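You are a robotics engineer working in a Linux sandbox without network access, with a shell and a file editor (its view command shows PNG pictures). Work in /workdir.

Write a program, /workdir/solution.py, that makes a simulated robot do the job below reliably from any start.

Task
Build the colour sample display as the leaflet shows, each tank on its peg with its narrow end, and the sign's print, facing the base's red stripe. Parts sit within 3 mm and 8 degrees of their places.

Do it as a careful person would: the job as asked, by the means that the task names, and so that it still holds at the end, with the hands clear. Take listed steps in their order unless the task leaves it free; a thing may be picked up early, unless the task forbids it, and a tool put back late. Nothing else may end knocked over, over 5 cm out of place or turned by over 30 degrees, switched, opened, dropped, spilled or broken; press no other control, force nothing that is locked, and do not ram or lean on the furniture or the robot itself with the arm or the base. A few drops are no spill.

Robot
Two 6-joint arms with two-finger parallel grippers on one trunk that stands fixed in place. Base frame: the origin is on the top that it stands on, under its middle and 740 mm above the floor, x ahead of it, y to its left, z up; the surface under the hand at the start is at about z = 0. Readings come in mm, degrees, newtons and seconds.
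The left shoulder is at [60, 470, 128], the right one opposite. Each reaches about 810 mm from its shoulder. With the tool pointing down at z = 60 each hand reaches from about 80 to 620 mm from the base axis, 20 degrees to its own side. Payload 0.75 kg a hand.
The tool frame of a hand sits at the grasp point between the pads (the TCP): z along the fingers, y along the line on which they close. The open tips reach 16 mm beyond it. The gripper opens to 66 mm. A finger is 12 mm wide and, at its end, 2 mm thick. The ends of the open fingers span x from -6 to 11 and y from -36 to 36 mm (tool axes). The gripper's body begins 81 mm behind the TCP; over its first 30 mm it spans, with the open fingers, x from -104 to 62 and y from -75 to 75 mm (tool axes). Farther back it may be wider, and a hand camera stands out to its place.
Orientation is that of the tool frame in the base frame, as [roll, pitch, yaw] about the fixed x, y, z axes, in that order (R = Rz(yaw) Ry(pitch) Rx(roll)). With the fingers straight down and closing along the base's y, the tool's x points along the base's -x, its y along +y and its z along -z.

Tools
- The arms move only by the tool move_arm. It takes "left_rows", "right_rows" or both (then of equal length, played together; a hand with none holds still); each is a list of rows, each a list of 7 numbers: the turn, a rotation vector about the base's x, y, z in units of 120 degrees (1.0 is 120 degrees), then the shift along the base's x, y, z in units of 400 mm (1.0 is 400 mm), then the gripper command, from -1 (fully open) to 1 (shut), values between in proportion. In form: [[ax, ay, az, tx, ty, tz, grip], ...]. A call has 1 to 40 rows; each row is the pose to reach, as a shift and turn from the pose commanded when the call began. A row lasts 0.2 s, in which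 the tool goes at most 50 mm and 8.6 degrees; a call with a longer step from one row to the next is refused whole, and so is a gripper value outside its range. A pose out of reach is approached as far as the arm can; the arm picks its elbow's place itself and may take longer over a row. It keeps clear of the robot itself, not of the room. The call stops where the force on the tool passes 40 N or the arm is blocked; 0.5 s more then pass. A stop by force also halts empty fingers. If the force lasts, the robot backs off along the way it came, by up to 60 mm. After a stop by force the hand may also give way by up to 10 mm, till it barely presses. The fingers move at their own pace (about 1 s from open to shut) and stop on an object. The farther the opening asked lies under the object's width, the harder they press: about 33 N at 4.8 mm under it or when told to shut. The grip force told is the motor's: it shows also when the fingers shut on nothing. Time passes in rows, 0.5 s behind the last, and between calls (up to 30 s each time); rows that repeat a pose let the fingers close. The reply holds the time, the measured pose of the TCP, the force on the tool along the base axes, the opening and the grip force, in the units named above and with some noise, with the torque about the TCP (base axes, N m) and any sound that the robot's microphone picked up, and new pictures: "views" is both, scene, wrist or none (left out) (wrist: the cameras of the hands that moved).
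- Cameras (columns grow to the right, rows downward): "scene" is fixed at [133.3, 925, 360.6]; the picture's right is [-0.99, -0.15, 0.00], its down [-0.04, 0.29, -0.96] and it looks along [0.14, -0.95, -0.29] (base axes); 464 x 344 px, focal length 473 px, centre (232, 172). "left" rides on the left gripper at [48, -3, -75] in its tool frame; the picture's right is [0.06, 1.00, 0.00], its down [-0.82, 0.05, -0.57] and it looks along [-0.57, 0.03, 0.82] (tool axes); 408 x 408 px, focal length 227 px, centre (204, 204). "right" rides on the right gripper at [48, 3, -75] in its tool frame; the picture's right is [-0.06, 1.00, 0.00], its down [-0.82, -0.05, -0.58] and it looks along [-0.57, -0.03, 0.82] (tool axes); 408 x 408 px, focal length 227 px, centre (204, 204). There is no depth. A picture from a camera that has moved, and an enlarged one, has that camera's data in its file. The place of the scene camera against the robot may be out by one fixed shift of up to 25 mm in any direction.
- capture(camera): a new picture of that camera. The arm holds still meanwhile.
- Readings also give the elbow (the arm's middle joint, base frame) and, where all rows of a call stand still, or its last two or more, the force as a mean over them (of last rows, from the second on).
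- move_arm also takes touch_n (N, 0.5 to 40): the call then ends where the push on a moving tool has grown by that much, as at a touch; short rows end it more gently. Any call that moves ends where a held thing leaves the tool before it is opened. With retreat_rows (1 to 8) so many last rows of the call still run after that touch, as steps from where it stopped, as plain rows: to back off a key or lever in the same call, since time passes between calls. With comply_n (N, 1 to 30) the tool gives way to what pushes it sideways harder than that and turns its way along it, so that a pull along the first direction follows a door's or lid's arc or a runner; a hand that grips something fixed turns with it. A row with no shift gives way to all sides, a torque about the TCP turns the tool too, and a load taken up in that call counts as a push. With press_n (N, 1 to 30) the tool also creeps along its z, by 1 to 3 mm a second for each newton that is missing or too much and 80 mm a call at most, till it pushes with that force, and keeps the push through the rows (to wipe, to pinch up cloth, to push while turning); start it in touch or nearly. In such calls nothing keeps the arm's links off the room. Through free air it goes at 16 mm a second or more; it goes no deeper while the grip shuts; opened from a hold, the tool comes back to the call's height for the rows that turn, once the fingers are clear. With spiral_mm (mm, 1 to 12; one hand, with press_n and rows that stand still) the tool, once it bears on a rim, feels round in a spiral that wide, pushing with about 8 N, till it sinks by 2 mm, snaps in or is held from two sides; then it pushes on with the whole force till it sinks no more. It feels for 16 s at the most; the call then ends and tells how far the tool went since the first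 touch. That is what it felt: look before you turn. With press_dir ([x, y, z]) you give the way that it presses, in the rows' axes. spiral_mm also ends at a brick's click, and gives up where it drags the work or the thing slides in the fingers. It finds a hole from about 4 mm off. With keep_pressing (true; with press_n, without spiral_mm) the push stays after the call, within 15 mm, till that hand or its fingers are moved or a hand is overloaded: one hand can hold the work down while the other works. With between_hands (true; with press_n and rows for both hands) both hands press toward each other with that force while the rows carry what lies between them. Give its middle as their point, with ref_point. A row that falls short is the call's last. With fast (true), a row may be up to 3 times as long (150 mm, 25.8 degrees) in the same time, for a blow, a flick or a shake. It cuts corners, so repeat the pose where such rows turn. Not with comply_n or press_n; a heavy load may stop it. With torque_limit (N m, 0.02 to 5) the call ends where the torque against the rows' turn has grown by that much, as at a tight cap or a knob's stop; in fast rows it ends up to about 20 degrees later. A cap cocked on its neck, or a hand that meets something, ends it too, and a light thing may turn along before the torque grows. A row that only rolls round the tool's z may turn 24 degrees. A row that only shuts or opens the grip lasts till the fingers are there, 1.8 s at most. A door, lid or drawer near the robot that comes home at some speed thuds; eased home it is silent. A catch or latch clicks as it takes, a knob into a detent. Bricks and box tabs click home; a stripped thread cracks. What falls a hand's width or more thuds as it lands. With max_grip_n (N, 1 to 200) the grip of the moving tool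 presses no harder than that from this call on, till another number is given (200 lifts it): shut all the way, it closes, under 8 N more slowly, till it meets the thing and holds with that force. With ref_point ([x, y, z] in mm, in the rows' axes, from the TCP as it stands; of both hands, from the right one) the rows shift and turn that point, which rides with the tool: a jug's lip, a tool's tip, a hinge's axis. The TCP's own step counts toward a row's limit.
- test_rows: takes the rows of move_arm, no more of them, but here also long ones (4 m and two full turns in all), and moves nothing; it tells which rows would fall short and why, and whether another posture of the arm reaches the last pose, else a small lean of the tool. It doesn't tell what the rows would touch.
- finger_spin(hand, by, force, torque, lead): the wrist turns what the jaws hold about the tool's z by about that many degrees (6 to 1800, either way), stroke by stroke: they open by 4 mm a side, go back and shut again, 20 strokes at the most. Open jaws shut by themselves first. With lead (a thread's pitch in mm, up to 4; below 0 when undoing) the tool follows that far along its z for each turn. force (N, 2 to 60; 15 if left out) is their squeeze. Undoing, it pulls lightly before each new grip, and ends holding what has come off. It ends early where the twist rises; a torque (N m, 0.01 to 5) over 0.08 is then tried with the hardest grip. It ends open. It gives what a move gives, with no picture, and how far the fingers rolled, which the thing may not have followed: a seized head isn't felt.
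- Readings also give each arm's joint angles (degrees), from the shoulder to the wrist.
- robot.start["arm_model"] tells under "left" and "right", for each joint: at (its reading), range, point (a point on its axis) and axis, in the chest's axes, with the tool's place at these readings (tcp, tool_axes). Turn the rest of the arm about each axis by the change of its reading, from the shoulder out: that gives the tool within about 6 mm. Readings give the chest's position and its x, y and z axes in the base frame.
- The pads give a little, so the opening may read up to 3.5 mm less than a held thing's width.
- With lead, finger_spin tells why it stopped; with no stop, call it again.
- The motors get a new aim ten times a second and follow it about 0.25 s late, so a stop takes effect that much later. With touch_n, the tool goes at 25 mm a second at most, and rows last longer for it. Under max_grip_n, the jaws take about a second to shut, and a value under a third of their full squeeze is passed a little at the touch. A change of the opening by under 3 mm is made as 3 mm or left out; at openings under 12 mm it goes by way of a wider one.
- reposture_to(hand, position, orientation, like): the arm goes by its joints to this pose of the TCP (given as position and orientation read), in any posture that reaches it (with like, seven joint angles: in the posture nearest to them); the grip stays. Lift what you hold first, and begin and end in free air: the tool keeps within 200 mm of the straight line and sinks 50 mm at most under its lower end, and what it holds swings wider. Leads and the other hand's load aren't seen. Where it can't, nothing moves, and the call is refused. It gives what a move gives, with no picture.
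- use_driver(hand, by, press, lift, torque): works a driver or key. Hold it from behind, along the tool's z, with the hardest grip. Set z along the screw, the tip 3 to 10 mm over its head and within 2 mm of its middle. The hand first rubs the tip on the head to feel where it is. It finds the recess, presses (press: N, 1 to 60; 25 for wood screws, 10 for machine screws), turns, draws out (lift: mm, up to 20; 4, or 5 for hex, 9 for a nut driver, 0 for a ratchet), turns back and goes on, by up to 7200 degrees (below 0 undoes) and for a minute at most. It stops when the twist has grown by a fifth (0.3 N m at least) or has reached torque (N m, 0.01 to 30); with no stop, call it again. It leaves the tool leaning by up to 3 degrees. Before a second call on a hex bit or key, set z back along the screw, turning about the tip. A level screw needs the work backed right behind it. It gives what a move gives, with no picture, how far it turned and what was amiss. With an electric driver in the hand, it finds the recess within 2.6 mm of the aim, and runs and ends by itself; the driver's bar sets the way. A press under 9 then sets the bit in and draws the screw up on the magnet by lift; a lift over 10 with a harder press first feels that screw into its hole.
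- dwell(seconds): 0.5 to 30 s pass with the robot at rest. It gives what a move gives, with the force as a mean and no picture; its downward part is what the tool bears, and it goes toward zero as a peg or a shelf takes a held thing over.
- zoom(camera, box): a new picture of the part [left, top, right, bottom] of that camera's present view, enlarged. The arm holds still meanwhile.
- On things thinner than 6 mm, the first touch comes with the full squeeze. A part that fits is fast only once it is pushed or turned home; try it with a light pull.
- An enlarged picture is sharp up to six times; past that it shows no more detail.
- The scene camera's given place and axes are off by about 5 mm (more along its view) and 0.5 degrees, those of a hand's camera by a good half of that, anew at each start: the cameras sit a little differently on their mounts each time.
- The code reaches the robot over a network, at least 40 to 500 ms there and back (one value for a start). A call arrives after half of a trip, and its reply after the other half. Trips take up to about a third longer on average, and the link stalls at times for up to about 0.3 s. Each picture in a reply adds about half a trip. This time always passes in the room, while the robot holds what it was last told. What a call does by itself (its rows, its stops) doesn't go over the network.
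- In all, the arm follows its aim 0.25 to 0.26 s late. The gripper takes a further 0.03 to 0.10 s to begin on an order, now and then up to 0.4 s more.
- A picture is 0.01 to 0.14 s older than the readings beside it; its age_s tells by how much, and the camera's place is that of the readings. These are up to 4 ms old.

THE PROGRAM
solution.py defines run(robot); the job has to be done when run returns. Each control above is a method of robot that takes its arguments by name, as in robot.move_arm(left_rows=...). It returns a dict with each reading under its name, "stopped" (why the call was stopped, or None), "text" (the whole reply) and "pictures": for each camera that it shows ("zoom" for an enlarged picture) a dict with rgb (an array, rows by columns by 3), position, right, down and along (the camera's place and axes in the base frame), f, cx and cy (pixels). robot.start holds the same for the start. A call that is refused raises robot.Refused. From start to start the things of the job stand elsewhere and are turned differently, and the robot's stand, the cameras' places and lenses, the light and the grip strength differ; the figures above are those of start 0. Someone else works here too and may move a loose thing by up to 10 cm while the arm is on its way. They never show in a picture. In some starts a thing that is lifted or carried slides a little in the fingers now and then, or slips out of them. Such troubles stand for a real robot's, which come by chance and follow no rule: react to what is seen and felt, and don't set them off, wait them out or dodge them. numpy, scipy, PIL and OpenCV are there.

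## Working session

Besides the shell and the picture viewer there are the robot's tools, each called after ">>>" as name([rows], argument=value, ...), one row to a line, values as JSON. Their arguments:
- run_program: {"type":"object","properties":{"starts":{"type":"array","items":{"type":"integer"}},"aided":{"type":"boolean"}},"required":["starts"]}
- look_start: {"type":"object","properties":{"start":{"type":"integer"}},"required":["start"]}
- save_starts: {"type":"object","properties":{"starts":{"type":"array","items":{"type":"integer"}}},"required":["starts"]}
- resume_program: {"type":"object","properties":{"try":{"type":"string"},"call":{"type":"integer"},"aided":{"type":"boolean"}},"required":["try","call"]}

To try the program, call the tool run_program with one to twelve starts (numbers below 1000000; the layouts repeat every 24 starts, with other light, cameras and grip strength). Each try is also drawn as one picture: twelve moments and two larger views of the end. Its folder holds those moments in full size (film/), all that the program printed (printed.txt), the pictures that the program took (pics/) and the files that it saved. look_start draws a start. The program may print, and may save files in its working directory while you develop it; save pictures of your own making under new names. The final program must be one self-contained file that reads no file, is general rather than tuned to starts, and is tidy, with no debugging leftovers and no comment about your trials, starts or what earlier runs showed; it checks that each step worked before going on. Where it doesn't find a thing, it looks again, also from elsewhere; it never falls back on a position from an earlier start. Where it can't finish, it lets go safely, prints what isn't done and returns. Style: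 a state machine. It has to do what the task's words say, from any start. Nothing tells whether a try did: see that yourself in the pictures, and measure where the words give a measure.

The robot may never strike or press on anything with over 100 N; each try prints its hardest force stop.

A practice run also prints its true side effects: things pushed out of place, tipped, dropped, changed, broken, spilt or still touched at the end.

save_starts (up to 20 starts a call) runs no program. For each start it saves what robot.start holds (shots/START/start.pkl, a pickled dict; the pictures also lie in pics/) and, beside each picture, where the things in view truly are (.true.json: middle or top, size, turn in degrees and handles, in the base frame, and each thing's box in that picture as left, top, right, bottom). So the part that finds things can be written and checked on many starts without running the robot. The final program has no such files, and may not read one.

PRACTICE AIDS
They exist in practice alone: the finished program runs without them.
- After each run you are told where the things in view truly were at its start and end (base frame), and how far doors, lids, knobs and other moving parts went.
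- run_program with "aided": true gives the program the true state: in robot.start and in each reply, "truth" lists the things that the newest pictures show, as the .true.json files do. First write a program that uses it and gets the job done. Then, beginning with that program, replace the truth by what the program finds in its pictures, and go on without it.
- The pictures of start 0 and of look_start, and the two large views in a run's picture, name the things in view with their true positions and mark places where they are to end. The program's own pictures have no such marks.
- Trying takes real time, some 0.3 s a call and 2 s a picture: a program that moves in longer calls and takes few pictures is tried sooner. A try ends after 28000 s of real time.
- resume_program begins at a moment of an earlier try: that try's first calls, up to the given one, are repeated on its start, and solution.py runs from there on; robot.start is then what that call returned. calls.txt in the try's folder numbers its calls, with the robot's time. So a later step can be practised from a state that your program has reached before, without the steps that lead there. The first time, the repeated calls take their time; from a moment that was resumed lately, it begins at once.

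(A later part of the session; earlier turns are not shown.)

```bash
cd /workdir && for s in 0 1 2 3 4 5 6 7; do echo "--- $s $(tail -1 runs/014_start$s/trace.txt)"; awk '/==/{st=$4" "$5" "$6} /SETBACK/{sub(/openings/,"");print st": "$0}' runs/014_start$s/trace.txt | sed 's/!!! SETBACK//' | cut -c1-150 | awk '{k=$0; sub(/\[[0-9]+ [0-9]+s\]/,"",k); sub(/\[[0-9., ]+\]$/,"",k); if(k!=p) print; p=k}'; done
```

```text
--- 0 [216 364s] END 1 cpu 90
seat side panel: [168 296s]  the part does not go in  [5.0, 65.9]
find_part side panel: [206 342s]  there is no way to take it to its place  [65.9, 65.9]
--- 1 [1522 1898s] END 12 cpu 281
find_part shelf : [198 351s]  there is no way to take it to its place  [65.8, 66.1]
pick shelf : [221 389s]  the fingers did not get round the part  [64.7, 66.1]
pick blue tank: [311 527s]  stopped in row 1 (left hand): the force on the tool passed its limit at 40 N (the readings are from after the stop); the c
seat purple tank: [415 660s]  the part is not home  [44.1, 66.1]
seat sign : [816 1167s]  the part does not go in  [2.0, 66.1]
--- 2 [1184 1612s] END 12 cpu 273
pick shelf : [194 376s]  stopped in row 1 (left hand): the held thing left the tool; the commanded pose is now the measured one  [0.0, 21.0]
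seat shelf : [308 566s]  the part does not go in  [55.2, 65.5]
seat blue tank: [572 861s]  the part is not home  [66.0, 45.0]
seat purple tank: [667 978s]  the part is not home  [45.0, 45.0]
seat black tank: [740 1063s]  the part is not home  [45.0, 45.0]
pick black tank: [759 1088s]  the fingers did not get round the part  [45.0, 45.0]
seat red tank: [895 1248s]  the part is not home  [45.0, 45.0]
seat orange tank: [957 1334s]  the part does not show where it should be  [45.0, 28.0]
seat yellow tank: [1031 1419s]  the part is not home  [45.0, 45.0]
--- 3 [973 1544s] END 12 cpu 270
seat purple tank: [337 613s]  the part does not go in  [66.1, 28.1]
seat orange tank: [533 865s]  the part is not home  [66.1, 44.1]
pick orange tank: [546 887s]  stopped in row 1 (right hand): the held thing left the tool; the commanded pose is now the measured one  [66.1, 0.0]
find_part orange tank: [594 990s]  it was not found  [66.1, 66.1]
seat sign : [851 1390s]  the part does not go in  [2.0, 66.1]
--- 4 [895 1297s] END 13 cpu 200
seat side panel: [238 415s]  the part does not go in  [65.5, 5.2]
seat blue tank: [464 702s]  the part is not home  [66.1, 44.1]
pick black tank: [543 826s]  row 4 (row 4: the arm would meet the robot's body; short by 9.0 mm and 1.0 degrees)  [44.1, 44.1]
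pick black tank: [551 842s]  row 2 (row 2: the arm would meet the robot's body; short by 3.0 mm and 0.0 degrees)  [44.1, 44.1]
pick black tank: [559 857s]  row 4 (row 4: the arm would meet the robot's body; short by 7.0 mm and 0.0 degrees)  [44.1, 44.1]
--- 5 [375 660s] END 3 cpu 129
pick shelf : [317 524s]  stopped in row 2 (right hand): the force on the tool passed its limit at 42 N (the readings are from after the stop); the com
pick shelf : [338 559s]  stopped in row 4 (right hand): the held thing left the tool; the commanded pose is now the measured one  [66.0, 0.0]
pick shelf : [345 578s]  the part is not where it was  [66.0, 66.0]
find_part shelf : [374 655s]  there is no way to take it to its place  [66.0, 66.0]
--- 6 [1257 1617s] END 12 cpu 282
pick purple tank: [348 531s]  the part is not where it was  [66.1, 44.8]
seat red tank: [509 748s]  the part does not show where it should be  [66.1, 27.7]
seat orange tank: [643 905s]  the part does not go in  [44.8, 27.7]
relay orange tank: [654 919s]  stopped in row 2 (right hand): the force on the tool passed its limit at 41 N (the readings are from after the stop); t
relay orange tank: [665 932s]  stopped in row 2 (right hand): the force on the tool passed its limit at 40 N (the readings are from after the stop); t
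seat sign : [929 1233s]  the part does not go in  [1.9, 65.7]
seat sign : [1197 1490s]  the part is not home  [17.9, 65.7]
find_part sign : [1251 1606s]  there is no way to take it to its place  [65.4, 65.7]
--- 7 [1258 1890s] END 12 cpu 292
pick blue tank: [261 481s]  the part is not where it was  [44.0, 65.9]
relay purple tank: [342 603s]  stopped in row 1 (right hand): the held thing left the tool; the commanded pose is now the measured one  [44.0, 0.0]
pick purple tank: [356 636s]  the part is not where it was  [44.0, 44.0]
find_part purple tank: [459 832s]  it was not found  [65.9, 65.9]
seat black tank: [496 879s]  the part is not home  [65.9, 44.0]
find_part orange tank: [1007 1523s]  there is no way to take it to its place  [45.0, 65.8]
relay green tank: [1138 1719s]  stopped in row 2 (right hand): the force on the tool passed its limit at 40 N (the readings are from after the stop); 
```

```bash
cd /workdir; wc -l src/*.py; ls dev; ls runs | tail -20; cat src/a_geom.py src/b_shapes.py
```

```text
   109 src/a_geom.py
   211 src/b_shapes.py
   263 src/c_fit.py
   299 src/d_arm.py
   153 src/e_find.py
   182 src/f_cell.py
    57 src/g_calibrate.py
   249 src/h_scout.py
   190 src/i_plan.py
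   206 src/j_hands.py
   135 src/k_builder.py
  2054 total
build.py
c1.py
c2.py
c3.py
d1.py
d2.py
d3.py
e1.py
ed.py
f1.py
f2.py
fake.py
g2.py
g_base.py
g_panel.py
g_shelf.py
g_tank.py
k0.py
l1.py
lib.py
log.py
m1.py
p1.py
p2.py
q1.py
q2.py
rec.py
t1.py
t2.py
t3.py
t4.py
t5.py
t6.py
t7.py
v0.py
x1.py
x2.py
x3.py
x4.py
x5.py
x6.py
012_start13
012_start14
012_start15
012_start16
012_start17
012_start18
012_start19
012_start20
012_start21
012_start22
012_start23
013_start0
014_start0
014_start1
014_start2
014_start3
014_start4
014_start5
014_start6
014_start7
"""Builds the colour sample display with two soft arms and their hand cameras.

The arms first calibrate themselves on the base. Every part is then found by its colour, measured by fitting its
outline, picked, measured again against its seat, crept into place and checked. Builder holds the state machine.
"""
import collections
import itertools

import cv2
import numpy as np
from scipy.linalg import block_diag
from scipy.optimize import least_squares
from scipy.spatial import ConvexHull
from scipy.spatial.transform import Rotation

cv2.setNumThreads(1)

# ----------------------------------------------------------------------------------------------
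# Rigid motions. A pose is a 4x4 matrix, lengths are in mm, angles in degrees.
# ----------------------------------------------------------------------------------------------
X, Y, Z = np.eye(3)
RAD = np.pi / 180


def turn_about(axis, angle):
    angle = np.asarray(angle) * RAD
    i, j = (axis + 1) % 3, (axis + 2) % 3
    R = np.zeros(angle.shape + (3, 3))
    R[..., axis, axis] = 1
    R[..., i, i] = R[..., j, j] = np.cos(angle)
    R[..., j, i] = np.sin(angle)
    R[..., i, j] = -R[..., j, i]
    return R


def rx(angle):
    return turn_about(0, angle)


def ry(angle):
    return turn_about(1, angle)


def rz(angle):
    return turn_about(2, angle)


def pose(p=(0, 0, 0), R=np.eye(3)):
    T = np.zeros(np.broadcast_shapes(np.shape(p)[:-1], R.shape[:-2]) + (4, 4))
    T[..., :3, :3], T[..., :3, 3], T[..., 3, 3] = R, p, 1
    return T


def inv(T):
    return np.linalg.inv(T)


def apply(T, points):
    shift = T[:3, 3] if T.ndim == 2 else T[:, None, :3, 3]
    return np.asarray(points, float) @ np.swapaxes(T[..., :3, :3], -1, -2) + shift


def nudge(T, x):
    """T turned by x[:3] about its own origin and shifted by x[3:], both in the outer axes."""
    return pose(T[:3, 3] + x[3:], Rotation.from_rotvec(x[:3], degrees=True).as_matrix() @ T[:3, :3])


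def difference(A, B):
    """The x for which nudge(B, x) is A."""
    turn = Rotation.from_matrix(A[..., :3, :3] @ np.swapaxes(B[..., :3, :3], -1, -2)).as_rotvec(degrees=True)
    return np.concatenate([turn, A[..., :3, 3] - B[..., :3, 3]], -1)


def shifted(T, shift):
    return pose(shift) @ T


def norm(v):
    return float(np.linalg.norm(v))


def unit(v):
    return v / (np.linalg.norm(v, axis=-1, keepdims=True) + 1e-12)


def yaw_of(T):
    return np.degrees(np.arctan2(T[1, 0] - T[0, 1], T[0, 0] + T[1, 1]))


def tilt_of(T):
    return np.degrees(np.arccos(np.clip(T[2, 2], -1, 1)))


def play(T, turn, shift, frame=None):
    """Spread of the pose T: rows of turns and shifts about the axes and origin of frame (else the outer axes)."""
    frame = pose(T[:3, 3]) if frame is None else frame
    axes = frame[:3, :3].T
    turns = axes * np.broadcast_to(turn, 3)[:, None]
    shifts = axes * np.broadcast_to(shift, 3)[:, None]
    return np.block([[turns, np.cross(turns * RAD, T[:3, 3] - frame[:3, 3])], [np.zeros((3, 3)), shifts]])


def grid(*axes):
    return np.array(list(itertools.product(*axes)), float)


def upright(yaw, lean=0.0, roll=0.0):
    """Tool axes with the fingers down and the camera looking towards yaw; lean tips the fingers that way."""
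    return rz(yaw) @ ry(-lean) @ rx(roll) @ np.diag([-1.0, 1, -1])


# ----------------------------------------------------------------------------------------------
# The shapes of the things. All parts stand square to the base when built: the stripe is at -y.
# ----------------------------------------------------------------------------------------------
def ring(corners):
    corners = np.asarray(corners, float)
    return list(zip(corners, np.roll(corners, -1, 0)))


def rectangle(x, y, z, half_x, half_y):
    return np.array([(x + i * half_x, y + j * half_y, z) for i, j in ((-1, -1), (1, -1), (1, 1), (-1, 1))], float)


def rounded(z, half_x, half_y, radius):
    """The straight pieces of a rectangle with rounded corners."""
    return ([((radius - half_x, s * half_y, z), (half_x - radius, s * half_y, z)) for s in (-1, 1)]
            + [((s * half_x, radius - half_y, z), (s * half_x, half_y - radius, z)) for s in (-1, 1)])


def prism(near, far):
    return ring(near) + ring(far) + list(zip(near, far))


def stud(x, y, z, half_y, height):
    """Edges and corners of a tab or peg with a chamfered end."""
    foot, neck = rectangle(x, y, z, 3, half_y), rectangle(x, y, z + height - 2 * np.sign(height), 3, half_y)
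    end = rectangle(x, y, z + height, 1.6, half_y - 1.4)
    return ring(end) + ring(neck) + list(zip(foot, neck)), np.vstack([foot, neck, end])


class Shape:
    """Straight edges to look for, and convex solids (given by their corners) that hide and block."""

    def __init__(self, edges, solids):
        self.edges, self.solids = np.array(edges, float).reshape(-1, 2, 3), solids
        self.corners = np.vstack(solids)
        self.box = grid(*zip(self.corners.min(0), self.corners.max(0)))
        self.middle = self.box.mean(0)
        hulls = [ConvexHull(solid) for solid in solids]
        faces = [np.unique(hull.equations.round(4), axis=0) for hull in hulls]
        self.planes = np.array([face[np.arange(max(map(len, faces))) % len(face)] for face in faces])
        skin = np.vstack([np.linspace(a, b, int(norm(b - a) / 9) + 2) for hull in hulls
                          for triangle in hull.points[hull.simplices] for a, b in ring(triangle)])
        skin = np.vstack([self.corners, skin])
        self.skin = skin[np.unique(np.floor(skin / 6), axis=0, return_index=True)[1]]
        runs = self.edges[:, 1] - self.edges[:, 0]
        pieces = np.clip(np.linalg.norm(runs, axis=1) * 3, 6, 500).astype(int)
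        self.owner = np.repeat(np.arange(len(runs)), pieces)
        self.first = np.cumsum(pieces) - pieces
        share = (np.arange(pieces.sum()) - self.first[self.owner] + 0.5) / pieces[self.owner]
        self.points = self.edges[self.owner, 0] + share[:, None] * runs[self.owner]
        self.steps = (runs / pieces[:, None])[self.owner]

    def edge_points(self, view, T, spacing):
        """Points along the edges, about spacing pixels apart and off the corners, with their tangents."""
        lengths = np.linalg.norm(view.project(apply(T, self.points + self.steps / 2))
                                 - view.project(apply(T, self.points - self.steps / 2)), axis=1)
        lengths = np.clip(lengths, 1e-6, 50)
        run = np.cumsum(lengths)
        run -= (run - lengths)[self.first][self.owner]
        total = np.add.reduceat(lengths, self.first)[self.owner]
        centred = (run - total / 2) / spacing
        keep = np.floor(centred) > np.floor(centred - lengths / spacing)
        keep &= abs(run - lengths / 2 - total / 2) < total / 2 - 2.5
        return self.points[keep], unit(self.steps[keep])

    def distances(self, points):
        """No more than the distance of each point from the shape; negative inside."""
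        heights = points @ self.planes[:, :, :3].reshape(-1, 3).T + self.planes[:, :, 3].ravel()
        return heights.reshape((len(points),) + self.planes.shape[:2]).max(2).min(1)


class Tank(Shape):
    """A smooth egg with a flat bottom: its edges are its silhouette and the rim of the filler cap."""

    def __init__(self):
        angle = (np.arange(64) + 0.5) * np.pi / 32
        c, s = np.cos(angle), np.sin(angle)
        wide = c > 0
        x = 14.75 * np.sign(s) * abs(s) ** np.where(wide, 0.8, 0.93)
        y = np.where(wide, 17.5, -34.5) * abs(c) ** np.where(wide, 0.8, 1.25)
        rings = [np.c_[0.96 * x, 0.977 * (8.5 + y), 0 * x]]
        for rise in (0, 0.25, 0.45, 0.65, 0.85, 1.05, 1.25, 1.42):
            k = np.cos(rise)
            rings.append(np.c_[x * k ** 0.64, 11.3 - 2.8 * k + y * k ** np.where(wide, 0.74, 0.63),
                               np.full(64, 6.65 + 19.6 * np.sin(rise))])
        self.surface = np.vstack(rings)
        self.cap = np.c_[4.15 * c, 9.8 + 4.15 * s, np.full(64, 27)][::2]
        super().__init__([], [np.array(rings)[[0, 2, 5, 7]][:, [0, 7, 16, 25, 31, 38, 47, 56]].reshape(-1, 3)])

    def edge_points(self, view, T, spacing):
        points, tangents = [], []
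        facing = unit(view.eye - T[:3, 3]) @ T[:3, 2] > 0.4
        for cloud in [self.surface] + [self.cap] * bool(facing):
            uv = np.clip(view.project(apply(T, cloud)), -2000, 2000)
            a = cv2.convexHull(uv.astype(np.float32), returnPoints=False)[:, 0]
            b = np.roll(a, -1)
            lengths = np.linalg.norm(uv[b] - uv[a], axis=1) + 1e-9
            ends = np.cumsum(lengths)
            marks = np.arange(0, ends[-1], spacing)
            i = np.searchsorted(ends, marks)
            points.append(cloud[b[i]] + ((ends[i] - marks) / lengths[i])[:, None] * (cloud[a[i]] - cloud[b[i]]))
            tangents.append(unit(cloud[b[i]] - cloud[a[i]]))
        return np.vstack(points), np.vstack(tangents)


class Group(Shape):
    """Several bodies, given as (shape, pose), taken as one."""

    def __init__(self, members):
        self.members = members
        super().__init__([], [apply(T, solid) for shape, T in members for solid in shape.solids])

    def edge_points(self, view, T, spacing):
        pieces = [(P, *shape.edge_points(view, T @ P, spacing)) for shape, P in self.members]
        return (np.vstack([apply(P, points) for P, points, _ in pieces]),
                np.vstack([tangents @ P[:3, :3].T for P, _, tangents in pieces]))


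def base_shape(open_slots):
    edges = rounded(0, 140, 88, 6) + rounded(-20, 140, 88, 6) + ring(rectangle(0, -78.6, 0.5, 128.7, 5.7))
    for x in open_slots:
        edges += ring(rectangle(x, 8, 0, 3.6, 40.6))
    return Shape(edges, [grid((-140, 140), (-88, 88), (-20, 0))])


def panel_shape():
    profile = np.array([(0, 39, 0), (0, 73, 0), (0, 73, 104), (0, 64, 104), (0, 63.1, 102.5), (0, 63.1, 76),
                        (0, 58.9, 76), (0, 58.9, 102.5), (0, 58, 104), (0, 49, 104), (0, 49, 68), (0, -13, 68),
                        (0, -13, 30), (0, -73, 30), (0, -73, 0), (0, -41, 0)])
    edges = [(a + x * X, b + x * X) for a, b in zip(profile, profile[1:]) for x in (-3, 3)]
    edges += [(corner - 3 * X, corner + 3 * X) for corner in profile]
    solids = [grid((-3, 3), ys, (0, top)) for ys, top in
              (((-73, 73), 30), ((-13, 73), 68), ((49, 73), 76), ((49, 58.9), 104), ((63.1, 73), 104))]
    for tab in ((-45, 30, 9, 8), (19, 68, 9, 8), (-1, 0, 40, -13)):
        more, solid = stud(0, *tab)
        edges, solids = edges + more, solids + [solid]
    return Shape(edges, solids)


def shelf_shape():
    edges, solids = rounded(0, 127, 28, 3) + rounded(-6, 127, 28, 3), [grid((-127, 127), (-28, 28), (-6, 0))]
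    for x in (-114, 114):
        edges += ring(rectangle(x, 0, 0, 3.6, 9.6))
    for x in PEGS:
        more, solid = stud(x, 0, 0, 8, 8.4)
        edges, solids = edges + more + ring(solid[:4]), solids + [solid]
    return Shape(edges, solids)


def sign_shape():
    bar = [(-105, -1.7, 29.6), (105, -1.7, 29.6), (105, -1.7, 34), (-105, -1.7, 34)]
    return Shape(prism(rectangle(0, 0, 0, 125, 1.5), rectangle(0, 0, 72, 125, 1.5)) + ring(bar),
                 [grid((-125, 125), (-1.5, 1.5), (0, 72))])


def leaflet_shape():
    sheet = np.array([(-210, 0, 3), (210, 0, 3), (210, 183, 264), (-210, 183, 264)])
    return Shape(ring(sheet), [np.vstack([sheet, sheet + (0, 3, -2), rectangle(0, 190, 0, 210, 3)])])


def solid_shape(*solids):
    return Shape([], list(solids))


# The leaflet's rows of tanks, from left to right for someone who faces the stripe.
UPPER_ROW, LOWER_ROW = ('blue', 'purple', 'black', 'white'), ('red', 'orange', 'yellow', 'green')
PEGS, SLOTS = (-81, -27, 27, 81), (-114, 114)
BASE, PANEL, SHELF, SIGN, TANK = base_shape(SLOTS), panel_shape(), shelf_shape(), sign_shape(), Tank()
LEAFLET = leaflet_shape()
RACK = Shape(ring(rectangle(0, 0, 0, 62, 137)), [grid((-62, 62), (-137, 137), (-18, 0))])
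BASE_TOP, RACK_TOP = 20.0, 18.0
IN_RACK = pose((0, 9, 0)), pose((-45, 9, 0)), pose((45, 0, -14), rz(90))

# The room: the corners of the table at their farthest, and what stands on it besides the job.
TABLE = np.array([(-60, -700), (800, 520)])
OCTAGON = np.array([(np.cos(angle), np.sin(angle), 0) for angle in (np.arange(8) + 0.5) * np.pi / 4])
FIXTURES = solid_shape(grid((-150, 55), (-55, 55), (0, 800)), grid((600, 900), (260, 900), (0, 320)),
                       *(np.vstack([radius * OCTAGON + (60, y, z) for z in (0, top)])
                         for y in (-470, 470) for radius, top in ((112, 22), (66, 100))))

# The hand, in tool axes. A finger's y counts from its gripping face.
PAD, TIP = np.array([4.0, 0, 11]), 15.5
FINGER = np.array([(x, y, z) for z, xs, ys in ((TIP, (-1.5, 9.5), (0, 2)), (0, (-7.5, 12.5), (0, 8)),
                                               (-20, (-16, 17.5), (1.5, 18)), (-40, (-23, 25), (3, 26)),
                                               (-55, (-28, 30.5), (4, 28.5)), (-75, (-21, 21), (4, 28.5)))
                   for x in xs for y in ys])
HAND_BOXES = (((-20, 20), (-78, 78), (-107, -75)), ((20, 60), (-12, 12), (-92, -71)),
              ((-118, -36), (-25, 25), (-145, -95)), ((-38, 32), (-32, 32), (-235, -107)))
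FOREARM_BOX, UPPER_ARM_BOX = ((-35, 35), (-38, 38), (0, 300)), ((-30, 85), (-45, 45), (-128, 330))


def fingers_at(opening, corners=FINGER):
    return [(corners + opening / 2 * Y) * (1, side, 1) for side in (-1, 1)]


def packed(box):
    """Spheres (x, y, z, radius) that fill a box."""
    radius = 0.6 * min(high - low for low, high in box)
    axes = [np.linspace(low + 0.7 * radius, high - 0.7 * radius, int((high - low) / radius - 0.4) + 1)
            if high - low > 2 * radius else [(low + high) / 2] for low, high in box]
    return grid(*axes, [radius])


FINGER_SKIN = np.vstack([np.linspace(FINGER[k], FINGER[k + 4], 4, endpoint=False) for k in range(20)])
HAND_SPHERES = np.vstack([packed(box) for box in HAND_BOXES])
HAND_BODY = solid_shape(*(grid(*box) for box in HAND_BOXES))
ONE_FINGER = solid_shape(FINGER)
LINKS = [(solid_shape(grid(*box)), packed(box)) for box in (UPPER_ARM_BOX, FOREARM_BOX)]
ELBOW_SPHERES = LINKS[0][1][LINKS[0][1][:, 2] > 150]
```

```bash
cd /workdir; cat src/c_fit.py src/d_arm.py
```

```text
# ----------------------------------------------------------------------------------------------
# Pictures, and fitting a known shape to their edges
# ----------------------------------------------------------------------------------------------
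BINS = 8


def sample(image, uv):
    uv = uv.astype(np.float32)
    return cv2.remap(image, uv[..., 0], uv[..., 1], cv2.INTER_CUBIC, borderMode=cv2.BORDER_REPLICATE)


class Camera:
    """An arm's camera at the joint vector q: its pose T, and as blind what the robot itself hides."""

    def __init__(self, arm, q, picture=None):
        picture = picture or arm.robot.start['pictures'][arm.name]
        self.arm, self.q, self.f = arm, q, picture['f']
        self.stance = arm.opening, arm.other.q, arm.other.opening
        self.centre = np.array([picture['cx'], picture['cy']]) - 0.5
        self.size = np.array(picture['rgb'].shape[1::-1])
        self.follow_calibration()

    def follow_calibration(self):
        self.T = self.arm.camera_at(self.q)
        self.blind = cv2.dilate(self.mask(self.arm.covers(self.q, *self.stance)), np.ones((5, 5), np.uint8))

    @property
    def eye(self):
        return self.T[:3, 3]

    def project(self, points):
        local = (np.asarray(points, float) - self.eye) @ self.T[:3, :3]
        return local[..., :2] / np.maximum(local[..., 2:], 1e-2) * self.f + self.centre

    def mask(self, solids):
        """The pixels that these convex solids, given by their corners, take up."""
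        mask = np.zeros(self.size[::-1], np.uint8)
        for corners in solids:
            depth = (corners - self.eye) @ self.T[:3, 2] - 4
            front, behind = corners[depth > 0], corners[depth <= 0]
            if len(front):
                share = depth[depth > 0, None] / (depth[depth > 0, None] - depth[depth <= 0])
                cuts = front[:, None] + share[..., None] * (behind - front[:, None])
                uv = np.clip(self.project(np.vstack([front, cuts.reshape(-1, 3)])), -30000, 30000)
                cv2.fillConvexPoly(mask, cv2.convexHull(np.round(uv).astype(np.int32)), 1)
        return mask

    def jacobian(self, points, origin):
        """How the pixels of points move when their body is nudged about origin: (n, 2, 6)."""
        local = (points - self.eye) @ self.T[:3, :3]
        axes, depth = self.T[:3, :3].T, local[:, 2, None, None]
        shift = self.f / depth * (axes[:2] - local[:, :2, None] / depth * axes[2])
        return np.concatenate([np.cross((points - origin)[:, None], shift) * RAD, shift], 2)

    def rays(self, uv):
        xy = (np.asarray(uv, float) - self.centre) / self.f
        return np.concatenate([xy, np.ones(xy.shape[:-1] + (1,))], -1) @ self.T[:3, :3].T

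    def on_plane(self, uv, height):
        rays = self.rays(uv)
        return self.eye + rays * ((height - self.eye[2]) / np.minimum(rays[..., 2:], -1e-3))

    def sees(self, points, margin=4):
        uv = self.project(points)
        inside = ((uv >= margin) & (uv <= self.size - 1 - margin)).all(-1)
        u, v = np.moveaxis(np.where(inside[..., None], uv, 0).round().astype(int), -1, 0)
        return inside & (self.blind[v, u] == 0) & ((points - self.eye) @ self.T[:3, 2] > 10)


class View(Camera):
    """A camera with the picture that it has just taken."""

    def __init__(self, arm, picture):
        super().__init__(arm, arm.q, picture)
        self.rgb = picture['rgb']
        self.image = cv2.GaussianBlur(16 * np.sqrt(self.rgb.astype(np.float32) + 6), (0, 0), 0.8)
        gx, gy = (cv2.Sobel(self.image, cv2.CV_32F, *d) / 8 for d in ((1, 0), (0, 1)))
        strongest = (gx ** 2 + gy ** 2).argmax(2)[..., None]
        self.gx, self.gy = (np.take_along_axis(g, strongest, 2)[..., 0] for g in (gx, gy))
        self.noise = max(0.35, float(np.percentile(np.hypot(self.gx, self.gy), 35)))
        self.distances = self.hues = self.shade = None

    def edge_distances(self):
        """Per direction of its normal, the distance to the nearest edge: (weak/strong, BINS, rows, cols)."""
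        if self.distances is None:
            direction = np.arctan2(self.gy, self.gx) / np.pi * BINS
            gx, gy = (self.gx * 64).astype(np.int16), (self.gy * 64).astype(np.int16)
            self.distances = np.empty((2, BINS) + self.blind.shape, np.uint8)
            for level, limit in enumerate((1.0 + 2 * self.noise, 4.5 + 2 * self.noise)):
                edges = (cv2.Canny(gx, gy, 48 * limit, 64 * limit, L2gradient=True) > 0) & (self.blind == 0)
                for k in range(BINS):
                    mine = edges & (abs((direction - k + BINS / 2) % BINS - BINS / 2) < 0.9)
                    distance = cv2.distanceTransform((~mine).astype(np.uint8), cv2.DIST_L2, 5)
                    self.distances[level, k] = np.minimum(distance * 4, 255)
        return self.distances

    def edges_across(self, uv, normals, reach):
        """Along each normal: where the likeliest edge within reach lies, and how clear it is (0..1)."""
        steps = np.arange(-reach - 1, reach + 1.01, 0.5)
        along = normals[:, None] * steps[:, None] + uv[:, None]
        side = normals[:, None, ::-1] * [-2, 2]
        profile = sum(sample(self.image, along + k * side) for k in (-1, 0, 1)) / 3
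        slope = np.linalg.norm(profile[:, 2:] - profile[:, :-2], axis=2)
        middle, steps = slope[:, 1:-1], steps[2:-2]
        peaks = (middle >= slope[:, 2:]) & (middle > slope[:, :-2])
        best = (peaks * np.sqrt(middle) * np.exp(-(steps / (0.75 * reach)) ** 2)).argmax(1)
        rows = np.arange(len(uv))
        a, b, c = (slope[rows, best + k] for k in range(3))
        offset = steps[best] + np.clip(0.25 * (a - c) / (a - 2 * b + c - 1e-9), -0.25, 0.25)
        floor = 0.8 + 2 * self.noise
        return offset, peaks[rows, best] * np.clip((b - floor) / (1.5 * floor), 0, 1)


def unhidden(points, eye, bodies):
    """Which points can be seen from eye past the solids of the bodies, given as (shape, pose)."""
    clear = np.ones(len(points), bool)
    for shape, T in bodies:
        back = inv(T)
        local, origin = apply(back, points), apply(back, eye)
        ways = unit(local - origin)
        aside = np.linalg.norm(np.cross(ways, shape.middle - origin), axis=1)
        close = np.flatnonzero(clear & (aside < norm(shape.box[0] - shape.middle)))
        local = local[close]
        near = local @ shape.planes[:, :, :3].reshape(-1, 3).T + shape.planes[:, :, 3].ravel() + 0.1
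        near = near.reshape((len(local),) + shape.planes.shape[:2])
        far = shape.planes[:, :, :3] @ origin + shape.planes[:, :, 3] + 0.1
        crossing = near / (near - far + 1e-12)
        enter = np.where(near > far, crossing, 0).max(2, initial=0)
        leave = np.where(near < far, crossing, 1).min(2, initial=1)
        clear[close] = ~(enter < leave).any(1)
    return clear


def outline(view, shape, T, others, spacing):
    """The shape's edge points that the view should show, in the shape's frame, with their normals there."""
    points, tangents = shape.edge_points(view, T, spacing)
    world = apply(T, points)
    keep = np.flatnonzero(view.sees(world))
    keep = keep[unhidden(world[keep], view.eye, [(shape, T), *others])]
    along = view.project(world[keep] + 0.01 * tangents[keep] @ T[:3, :3].T) - view.project(world[keep])
    return points[keep], unit(along[:, ::-1] * [-1, 1])


class Fit:
    """A fitted pose T, its covariance, and the share of the expected edge points that were found."""

    def __init__(self, T, covariance, agreement):
        self.T, self.covariance, self.found = T, covariance, float(agreement.sum())
        self.quality = self.found / (len(agreement) + 4)
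        self.score = 2 * self.found - len(agreement)


def edge_misses(view, shape, T, others, reach, origin):
    """For each point of the outline: how a nudge about origin moves it, how far off its edge lies, and how clearly."""
    points, normals = outline(view, shape, T, others, 4)
    if not len(points):
        return np.zeros((0, 6)), np.zeros(0), np.zeros(0)
    world = apply(T, points)
    return (np.einsum('ni,nij->nj', normals, view.jacobian(world, origin)),
            *view.edges_across(view.project(world), normals, reach))


def robust_step(misses, information, away, reach):
    """One Gauss-Newton step that disregards stray edges, its Hessian, and how well each point then agrees."""
    J, offset, weight = map(np.concatenate, zip(*misses))
    step = np.zeros(len(away))
    for scale in np.geomspace(reach, reach / 4, 5):
        robust = weight / (1 + ((offset - J @ step) / scale) ** 2) ** 2
        hessian = (J.T * robust) @ J + information
        step = np.linalg.solve(hessian, J.T @ (robust * offset) - information @ away)
    return step, hessian, np.sqrt(weight) * np.exp(-((offset - J @ step) / 1.3) ** 4)


def information_of(spread):
    return np.linalg.inv(spread.T @ spread + 1e-6 * np.eye(6))


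def refine(views, shape, T, prior, spread, others=(), reaches=(5, 3, 2, 2)):
    """Draws the outline onto the edges next to it, tied loosely to the prior pose."""
    for reach in reaches:
        misses = [edge_misses(view, shape, T, others, reach, T[:3, 3]) for view in views]
        step, hessian, agreement = robust_step(misses, information_of(spread), difference(T, prior), reach)
        T = nudge(T, step)
    return Fit(T, np.linalg.inv(hessian), agreement)


def relate(views, shape, T, prior, spread, support, others, slack):
    """Refines the shape's pose against a support (shape, pose); each camera's pose may give by the slack."""
    informations = [information_of(spread)] + [information_of(slack)] * len(views)
    for reach in (2, 2):
        misses, anchors = [], []
        for k, view in enumerate(views):
            J, *seen = edge_misses(view, shape, T, [support, *others], reach, T[:3, 3])
            misses.append((np.kron(np.eye(len(informations))[[0, k + 1]].sum(0), J), *seen))
            J, *seen = edge_misses(view, *support, [(shape, T), *others], reach, T[:3, 3])
            anchors.append((np.kron(np.eye(len(informations))[k + 1], J), *seen))
        away = [difference(T, prior)] + [difference(view.arm.camera_at(view.q) @ inv(view.T) @ T, T) for view in views]
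        step, hessian, agreement = robust_step(misses + anchors, block_diag(*informations), np.ravel(away), reach)
        for view, shift in zip(views, step[6:].reshape(-1, 6)):
            view.T = T @ inv(nudge(T, shift)) @ view.T
        T = nudge(T, step[:6])
    return Fit(T, np.linalg.inv(hessian)[:6, :6], agreement[:sum(len(J) for J, _, _ in misses)])


def search(views, shape, T, spread, others, rng):
    """A few well-separated poses within the spread at which the outline meets edges of its direction."""
    probes = []
    for view in views:
        points, normals = outline(view, shape, T, others, 4)
        pick = rng.permutation(len(points))[:300 // len(views)]
        if len(pick):
            world = apply(T, points[pick])
            direction = np.round(np.arctan2(normals[pick, 1], normals[pick, 0]) / np.pi * BINS).astype(int) % BINS
            probes.append((view, view.project(world), view.jacobian(world, T[:3, 3]) @ spread.T, direction))
    if not probes:
        return [T]
    motion = np.concatenate([probe[2] for probe in probes]).reshape(-1, len(spread))
    metric = motion.T @ motion / len(motion) * 2
    gains, modes = np.linalg.eigh(metric)
    gains = np.sqrt(np.maximum(gains, 1e-9))

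    def score(z, blur):
        closeness = np.exp(-0.5 * (np.arange(256) / 4 / blur) ** 2).astype(np.float32)
        total = 0
        for view, uv, J, direction in probes:
            moved = (z @ J.reshape(-1, len(spread)).T).reshape(len(z), -1, 2) + uv + 0.5
            u, v = (np.clip(moved[..., k], 0, view.size[k] - 1).astype(int) for k in range(2))
            total = total + closeness[view.edge_distances()[:, direction, v, u]].sum((0, 2))
        return total / len(motion) - 0.006 * (z ** 2).sum(1)

    def leaders(z, blur, count):
        z, chosen = z[np.argsort(-score(z, blur))], []
        while len(z) and len(chosen) < count:
            chosen.append(z[0])
            gap = z - z[0]
            z = z[((gap @ metric) * gap).sum(1) > (1.2 * blur) ** 2]
        return np.array(chosen)

    blur = np.clip(gains[-1] / 2.5, 1.5, 12)
    z = leaders(np.vstack([np.zeros(len(spread)), 1.2 * rng.standard_normal((1500, len(spread)))]), blur, 12)
    for blur in np.geomspace(blur, 1.2, 6):
        jitter = rng.standard_normal((len(z), 70, len(spread))) * np.minimum(0.55 * blur / gains, 0.5)
        z = leaders(np.vstack([z, (z[:, None] + jitter @ modes.T).reshape(-1, len(spread))]), blur, 10)
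    values = score(z, blur)
    return [nudge(T, x) for x in z[values > values[0] - 0.12][:4] @ spread]


def locate(views, shape, T, spread, others=(), enough=0.8):
    """The best fit of the shape within the spread round T."""
    def merit(fit):
        away = difference(fit.T, T)
        return fit.quality - 0.002 * away @ information_of(spread) @ away

    best = refine(views, shape, T, T, spread, others)
    rng = np.random.default_rng(0)
    for centre, width in ((T, 1.0), (None, 0.5)):
        if best.quality >= enough:
            break
        for start in search(views, shape, best.T if centre is None else centre, spread * width, others, rng):
            best = max(best, refine(views, shape, start, T, spread, others, (4, 2, 2)), key=merit)
    return best


# ----------------------------------------------------------------------------------------------
# The arms: kinematics, calibration, and moving soft joints precisely
# ----------------------------------------------------------------------------------------------
UPPER_ARM, FOREARM, HAND = np.array([59.55, 0, 300]), 300.0, 199.8
LOW, HIGH = np.array([-60, -42, 21, -100, 14, -171]), np.array([115, 72, 164, 100, 122, 171])
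PARKED = np.array([14.0, -22, 100, 0, 102, 0])
SAG = np.array([0, 0.16, 0.10, 0.6, 0.2, 0.1])
TRAIL = np.array([0.31, 0.6, 0.45, 0.15, 0.16, 0.4])
FRICTION = np.array([0.25, 0.42, 0.35, 0.06, 0.1, 0.2])
ERROR_SPREAD = np.r_[[0.35] * 3, [2.5] * 3, 1.2, 0.6, 0.6, 3.5, 2, 2, 0.06, 0.2, 0.3, 0.3, [3.5] * 3]
UNCALIBRATED_SLOP, MAX_OPENING = 25.0, 66.0
ROW_SHIFT, ROW_TURN, MAX_ROWS = 38.0, 8.0, 40


class Setback(Exception):
    """A step could not be made or did not work."""


def camera_pose(picture):
    u, _, vt = np.linalg.svd(np.array([picture['right'], picture['down'], picture['along']], float).T)
    return pose(picture['position'], u @ vt)


def line(A, B, step=12.0):
    """Poses from A (left out) to B along a straight line."""
    x = difference(B, A)
    count = int(max(norm(x[3:]) / step, norm(x[:3]) / 5)) + 1
    return np.array([nudge(A, x * (k + 1) / count) for k in range(count)])


class Arm:
    """One arm. Joint vectors q are as the motors read them; poses are true ones, after calibration."""

    def __init__(self, robot, name):
        self.robot, self.name = robot, name
        self.side = 1 if name == 'right' else -1
        self.shoulder = np.array(robot.start['arm_model'][name]['point'][1]) + robot.start['chest position']
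        self.errors, self.slop = np.zeros(len(ERROR_SPREAD)), UNCALIBRATED_SLOP
        self.read(robot.start)
        picture = robot.start['pictures'][name]
        self.nominal_mount = inv(self.forward(self.q)) @ camera_pose(picture)
        self.f, self.pixels = picture['f'], len(picture['rgb'])
        self.aim, self.grip = self.resting_aim(self.q), -1.0
        self.other = self.wood = self.part = self.grasp = self.width = self.way_out = None

    # Kinematics. These take one pose or joint vector, or an array of them.
    def frames(self, q):
        """The frames of the upper arm, the forearm and the tool."""
        q = np.asarray(q).T
        upper = pose(self.shoulder, rz(self.side * q[0]) @ ry(q[1]))
        fore = upper @ pose(UPPER_ARM, ry(q[2]))
        wrist = fore @ pose(FOREARM * Z, rz(self.side * q[3]) @ ry(q[4]) @ rz(self.side * q[5]))
        return upper, fore, wrist @ pose(HAND * Z)

    def forward(self, q):
        return self.frames(q)[2]

    def inverse(self, T):
        x, y, z = (T[..., :3, 3] - HAND * T[..., :3, 2] - self.shoulder).T
        upper, bend = norm(UPPER_ARM), np.arctan2(UPPER_ARM[0], UPPER_ARM[2])
        cosine = (x ** 2 + y ** 2 + z ** 2 - upper ** 2 - FOREARM ** 2) / (2 * upper * FOREARM)
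        elbow, waist = np.arccos(np.clip(cosine, -1, 1)), np.arctan2(y, x)
        lift = np.arctan2(np.hypot(x, y), z) - np.arctan2(FOREARM * np.sin(elbow), upper + FOREARM * np.cos(elbow))
        M = ry(-(lift + elbow) / RAD) @ rz(-waist / RAD) @ T[..., :3, :3]
        return np.degrees([self.side * waist, lift - bend, elbow + bend,
                           self.side * np.arctan2(M[..., 1, 2], M[..., 0, 2]), np.arccos(np.clip(M[..., 2, 2], -1, 1)),
                           self.side * np.arctan2(M[..., 2, 1], -M[..., 2, 0])]).T

    def loads(self, q):
        """Roughly the torque of the arm's own weight on each joint, in N m."""
        upper, fore, tool = self.frames(q)
        elbow, wrist = fore[..., :3, 3], tool[..., :3, 3] - HAND * tool[..., :3, 2]
        outward = np.cross(upper[..., :3, 1], Z)
        twist = 0.9 * np.cross(Z, tool[..., :3, :3] @ [-10, 0, 100])
        about_elbow = (1.35 * (wrist - elbow) * outward + twist * upper[..., :3, 1]).sum(-1)
        about_shoulder = about_elbow + 2.28 * ((elbow - self.shoulder) * outward).sum(-1)
        axes = self.side * fore[..., :3, 2], unit(np.cross(fore[..., :3, 2], tool[..., :3, 2]))
        return 9.81e-3 * np.array([0 * about_elbow, about_shoulder, about_elbow,
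                                   *((twist * axis).sum(-1) for axis in axes), 0 * about_elbow]).T

    def resting_aim(self, q):
        return q - SAG * self.loads(q)

    def true_joints(self, q, errors=None):
        """The errors: the camera's mount (6), the joints' offsets (6), their flex under load (4), a shift (3)."""
        errors = self.errors if errors is None else errors
        return q + errors[6:12] + np.r_[0, errors[12:16], 0] * (self.loads(q) - [0, 8, 4, 0, 0, 0])

    def true_frames(self, q, errors=None):
        errors = self.errors if errors is None else errors
        return [pose(errors[16:]) @ T for T in self.frames(self.true_joints(q, errors))]

    def tool_at(self, q):
        return self.true_frames(q)[2]

    def camera_at(self, q, errors=None):
        errors = self.errors if errors is None else errors
        return self.true_frames(q, errors)[2] @ nudge(self.nominal_mount, errors[:6])

    def joints_for(self, T):
        q = self.inverse(pose(-self.errors[16:]) @ T)
        return 2 * q - self.true_joints(q)

    def room(self, T):
        """How many degrees the tightest joint has to spare at this pose; negative if out of reach."""
        q = self.inverse(pose(-self.errors[16:]) @ T) - self.errors[6:12]
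        return np.minimum(q - LOW, HIGH - q).min(-1)

    @property
    def tool(self):
        return self.tool_at(self.q)

    @property
    def mount(self):
        return nudge(self.nominal_mount, self.errors[:6])

    def box_round(self, points):
        """The square of the camera's picture that holds the points, or None if that is nearly all of it."""
        local = apply(inv(self.camera_at(self.q)), points)
        uv = np.clip(local[:, :2] / np.maximum(local[:, 2:], 1) * self.f + self.pixels / 2, 0, self.pixels)
        half = int(max(np.ptp(uv, axis=0).max() / 2 + 8, self.pixels / 12))
        u, v = np.clip((uv.min(0) + uv.max(0)) / 2, half, self.pixels - half).astype(int).tolist()
        return [u - half, v - half, u + half, v + half] if half < 0.45 * self.pixels else None

    # The room that the arm takes up
    def bodies(self, q=None, opening=None):
        """Its links as (shape, pose), the fingers first."""
        *links, tool = self.true_frames(self.q if q is None else q)
        return hand_bodies(tool, self.opening if opening is None else opening) + [
            (shape, T) for (shape, _), T in zip(LINKS, links)]

    def covers(self, q, opening, other_q, other_opening):
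        """The solids of the robot that may be in this arm's picture."""
        bodies = self.bodies(q, opening)
        return [apply(T, solid) for shape, T in bodies[:2] + bodies[3:] + self.other.bodies(other_q, other_opening)
                for solid in shape.solids]

    def spheres(self, qs, opening, load=None):
        """For each joint vector, spheres (x, y, z, radius) over the arm and the points that its hand carries."""
        upper, fore, tool = self.true_frames(qs)
        sets = [(tool, hand_spheres(opening, load) + (0, 0, 0, self.slop)), (fore, LINKS[1][1]), (upper, ELBOW_SPHERES)]
        return np.concatenate([placed(T, spheres) for T, spheres in sets], 1)

    def own_gaps(self, qs, opening, load=None):
        """For each joint vector, the room between the hand with its load and the upper arm."""
        upper, _, tool = self.frames(qs)
        return gaps(placed(inv(upper) @ tool, hand_spheres(opening, load)), [(LINKS[0][0], np.eye(4))])

    # Moving
    def read(self, reply):
        R = Rotation.from_euler('xyz', reply[self.name + '_orientation'], degrees=True).as_matrix()
        self.q = self.inverse(pose(reply[self.name + '_position'], R))
        self.opening = reply[self.name + '_opening']

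    def send(self, aims, **options):
        """One call through these joint aims."""
        steps = difference(self.forward(aims), self.forward(self.aim)) / ([120] * 3 + [400] * 3)
        rows = [[*map(float, step), self.grip] for step in steps]
        try:
            reply = self.robot.move_arm(**{self.name + '_rows': rows}, **options)
        except self.robot.Refused as refusal:
            raise Setback(str(refusal))
        self.aim = aims[-1]
        trouble = reply['stopped'] or next((reply[key] for key in reply if 'out of reach' in key), None)
        for arm in (self, self.other):
            arm.read(reply)
            if trouble:
                arm.aim = arm.resting_aim(arm.q)
        if trouble:
            raise Setback(trouble)

    def rows_through(self, aims, speed):
        """Aims along the same way, one row apart at this speed, easing in and out."""
        fine = np.vstack([np.linspace(a, b, int(abs(b - a).max() / 4) + 1, endpoint=False)
                          for a, b in zip(aims, aims[1:])] + [aims[-1:]])
        poses = self.forward(fine)
        steps = difference(poses[1:], poses[:-1])
        cost = np.maximum(np.linalg.norm(steps[:, :3], axis=1) / ROW_TURN,
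                          np.linalg.norm(steps[:, 3:], axis=1) / (ROW_SHIFT * speed))
        run = np.r_[0, np.cumsum(cost + 1e-6)]
        ends = np.cumsum(np.r_[0.5, np.ones(int(run[-1] + 0.15)), 0.35])
        return np.array([np.interp(ends / ends[-1] * run[-1], run, joint) for joint in fine.T]).T

    def follow(self, targets, speed=1.0):
        """Moves through joint targets in free air, allowing for sag and friction."""
        way = np.vstack([self.q, targets])
        heading = np.clip(np.diff(way, axis=0) / 0.3, -1, 1)
        rows = self.rows_through(np.vstack([self.aim, self.resting_aim(way[1:]) + TRAIL * heading]), speed)
        for first in range(0, len(rows), MAX_ROWS):
            self.send(rows[first:first + MAX_ROWS])
        rest = self.resting_aim(self.q)
        sliding = (abs(heading[-1]) == 1) & (abs(self.q - way[0]) > 1)
        self.aim = np.where(sliding, (self.aim + rest + TRAIL * heading[-1]) / 2, self.aim)
        self.aim = np.clip(self.aim, rest - 1.3 * TRAIL, rest + 1.3 * TRAIL)

    def go(self, T, speed=1.0):
        """Moves the tool along a straight line."""
        way = line(self.tool, T)
        if self.room(way).min() < -3:
            raise Setback('out of reach')
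        self.follow(self.joints_for(way), speed)

    def creep(self, T, keys, touching=False):
        """One small step that brings the key points (tool axes) to where T has them, sparing joints a reversal."""
        def measure(P):
            points = apply(P, keys) * (1, 1, 0.5) / np.sqrt(len(keys))
            return np.r_[points.ravel(), 0.8 / RAD * P[:3, :3].ravel()]

        now = measure(self.tool)
        J = np.array([(measure(P) - now) / 0.01 for P in self.tool_at(self.q + 0.01 * np.eye(6))]).T
        slack, free = self.aim - self.resting_aim(self.q), np.ones(6, bool)
        for _ in range(3):
            step = np.linalg.solve(J.T @ J * np.outer(free, free) + 0.1 * np.eye(6), free * (J.T @ (measure(T) - now)))
            free &= (step * slack >= 0) | (abs(step) * np.linalg.norm(J, axis=0) > 0.4)
        step = step * free * min(1, 5 / (abs(step).max() + 1e-9))
        step += np.sign(step) * np.maximum(FRICTION - slack * np.sign(step), 0)
        self.send(self.rows_through(np.array([self.aim, self.aim + step]), 0.25))
        if not touching:
            rest = self.resting_aim(self.q)
            self.aim = np.clip(self.aim, rest - 1.5 * FRICTION, rest + 1.5 * FRICTION)

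    def misses(self, T, keys, up):
        """How far the key points are aside from where T has them, as vectors, and how far above."""
        errors = apply(self.tool, keys) - apply(T, keys)
        return errors - np.outer(errors @ up, up), (errors @ up).mean()

    def settle(self, T, keys, up, tolerance):
        """Creeps down onto T, against the direction up. Returns how far off the key points end."""
        for steps_left in range(12, -1, -1):
            aside, above = self.misses(T, keys, up)
            aside = np.linalg.norm(aside, axis=1).max()
            if not steps_left or aside < tolerance * (1 + 0.4 * (steps_left < 5)) and -2 < above < 1.2:
                return max(aside, abs(above))
            height = max(above - max(2, 0.5 * above), 0 if aside < 1.5 * tolerance else 1.5)
            self.creep(shifted(T, height * up), keys)

    def press(self, T, keys):
        """Creeps down to T until something stops the hand, giving way to what guides it from the side."""
        first, stalls = self.misses(T, keys, Z)[1], 0
        for _ in range(24):
            aside, above = self.misses(T, keys, Z)
            if above < -1.5 or stalls == (2 if above < 2 else 4):
                break
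            inside = first - above > 5
            given = inside * aside.mean(0) / max(norm(aside.mean(0)), 1)
            self.creep(shifted(T, given + max(above - (4 if inside else 2.2), -2.5) * Z), keys, touching=True)
            stalls = stalls + 1 if above - self.misses(T, keys, Z)[1] < 0.5 else 0

    def relax(self):
        """Takes the push off whatever the hand bears on."""
        rest = self.resting_aim(self.q)
        self.send(self.rows_through(np.array([self.aim, np.clip(self.aim, rest - FRICTION, rest + FRICTION)]), 0.25))

    def set_opening(self, opening):
        grip = float(np.clip(1 - 2 * opening / MAX_OPENING, -1, 1))
        if grip != self.grip:
            self.grip = grip
            self.send(self.aim[None])

    def grips(self, width):
        """Whether the shut fingers have something of that width between them."""
        return self.grip == 1 and abs(self.opening + 1 - width) < min(0.47 * width, 3.5)


def hand_bodies(tool, opening):
    mirror = np.diag([1.0, -1, 1])
    return [(ONE_FINGER, tool @ pose(side * opening / 2 * Y, R)) for side, R in ((-1, mirror), (1, np.eye(3)))] + [
        (HAND_BODY, tool)]


def hand_spheres(opening, load=None):
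    points = np.vstack(fingers_at(opening, FINGER_SKIN) + ([] if load is None else [load]))
    return np.vstack([HAND_SPHERES, np.c_[points, np.zeros(len(points))]])


def placed(poses, spheres):
    radii = np.broadcast_to(spheres[:, 3:], (len(poses), len(spheres), 1))
    return np.concatenate([apply(poses, spheres[:, :3]), radii], 2)


def gaps(spheres, bodies, most=30.0):
    """For each set of spheres, the least distance to the bodies, up to most."""
    flat = spheres.reshape(-1, 4)
    least = np.full(len(flat), most)
    low, high = (flat[:, :3] + side * (flat[:, 3:] + most) for side in (-1, 1))
    low, high = np.ascontiguousarray(low.T), np.ascontiguousarray(high.T)
    for shape, T in bodies:
        box = apply(T, shape.box)
        near = np.flatnonzero(((low < box.max(0)[:, None]) & (high > box.min(0)[:, None])).all(0))
        if len(near):
            distances = shape.distances(apply(inv(T), flat[near, :3])) - flat[near, 3]
            least[near] = np.minimum(least[near], distances)
    return least.reshape(spheres.shape[:2]).min(1)


def heights(spheres):
    return (spheres[..., 2] - spheres[..., 3]).min(1)
```

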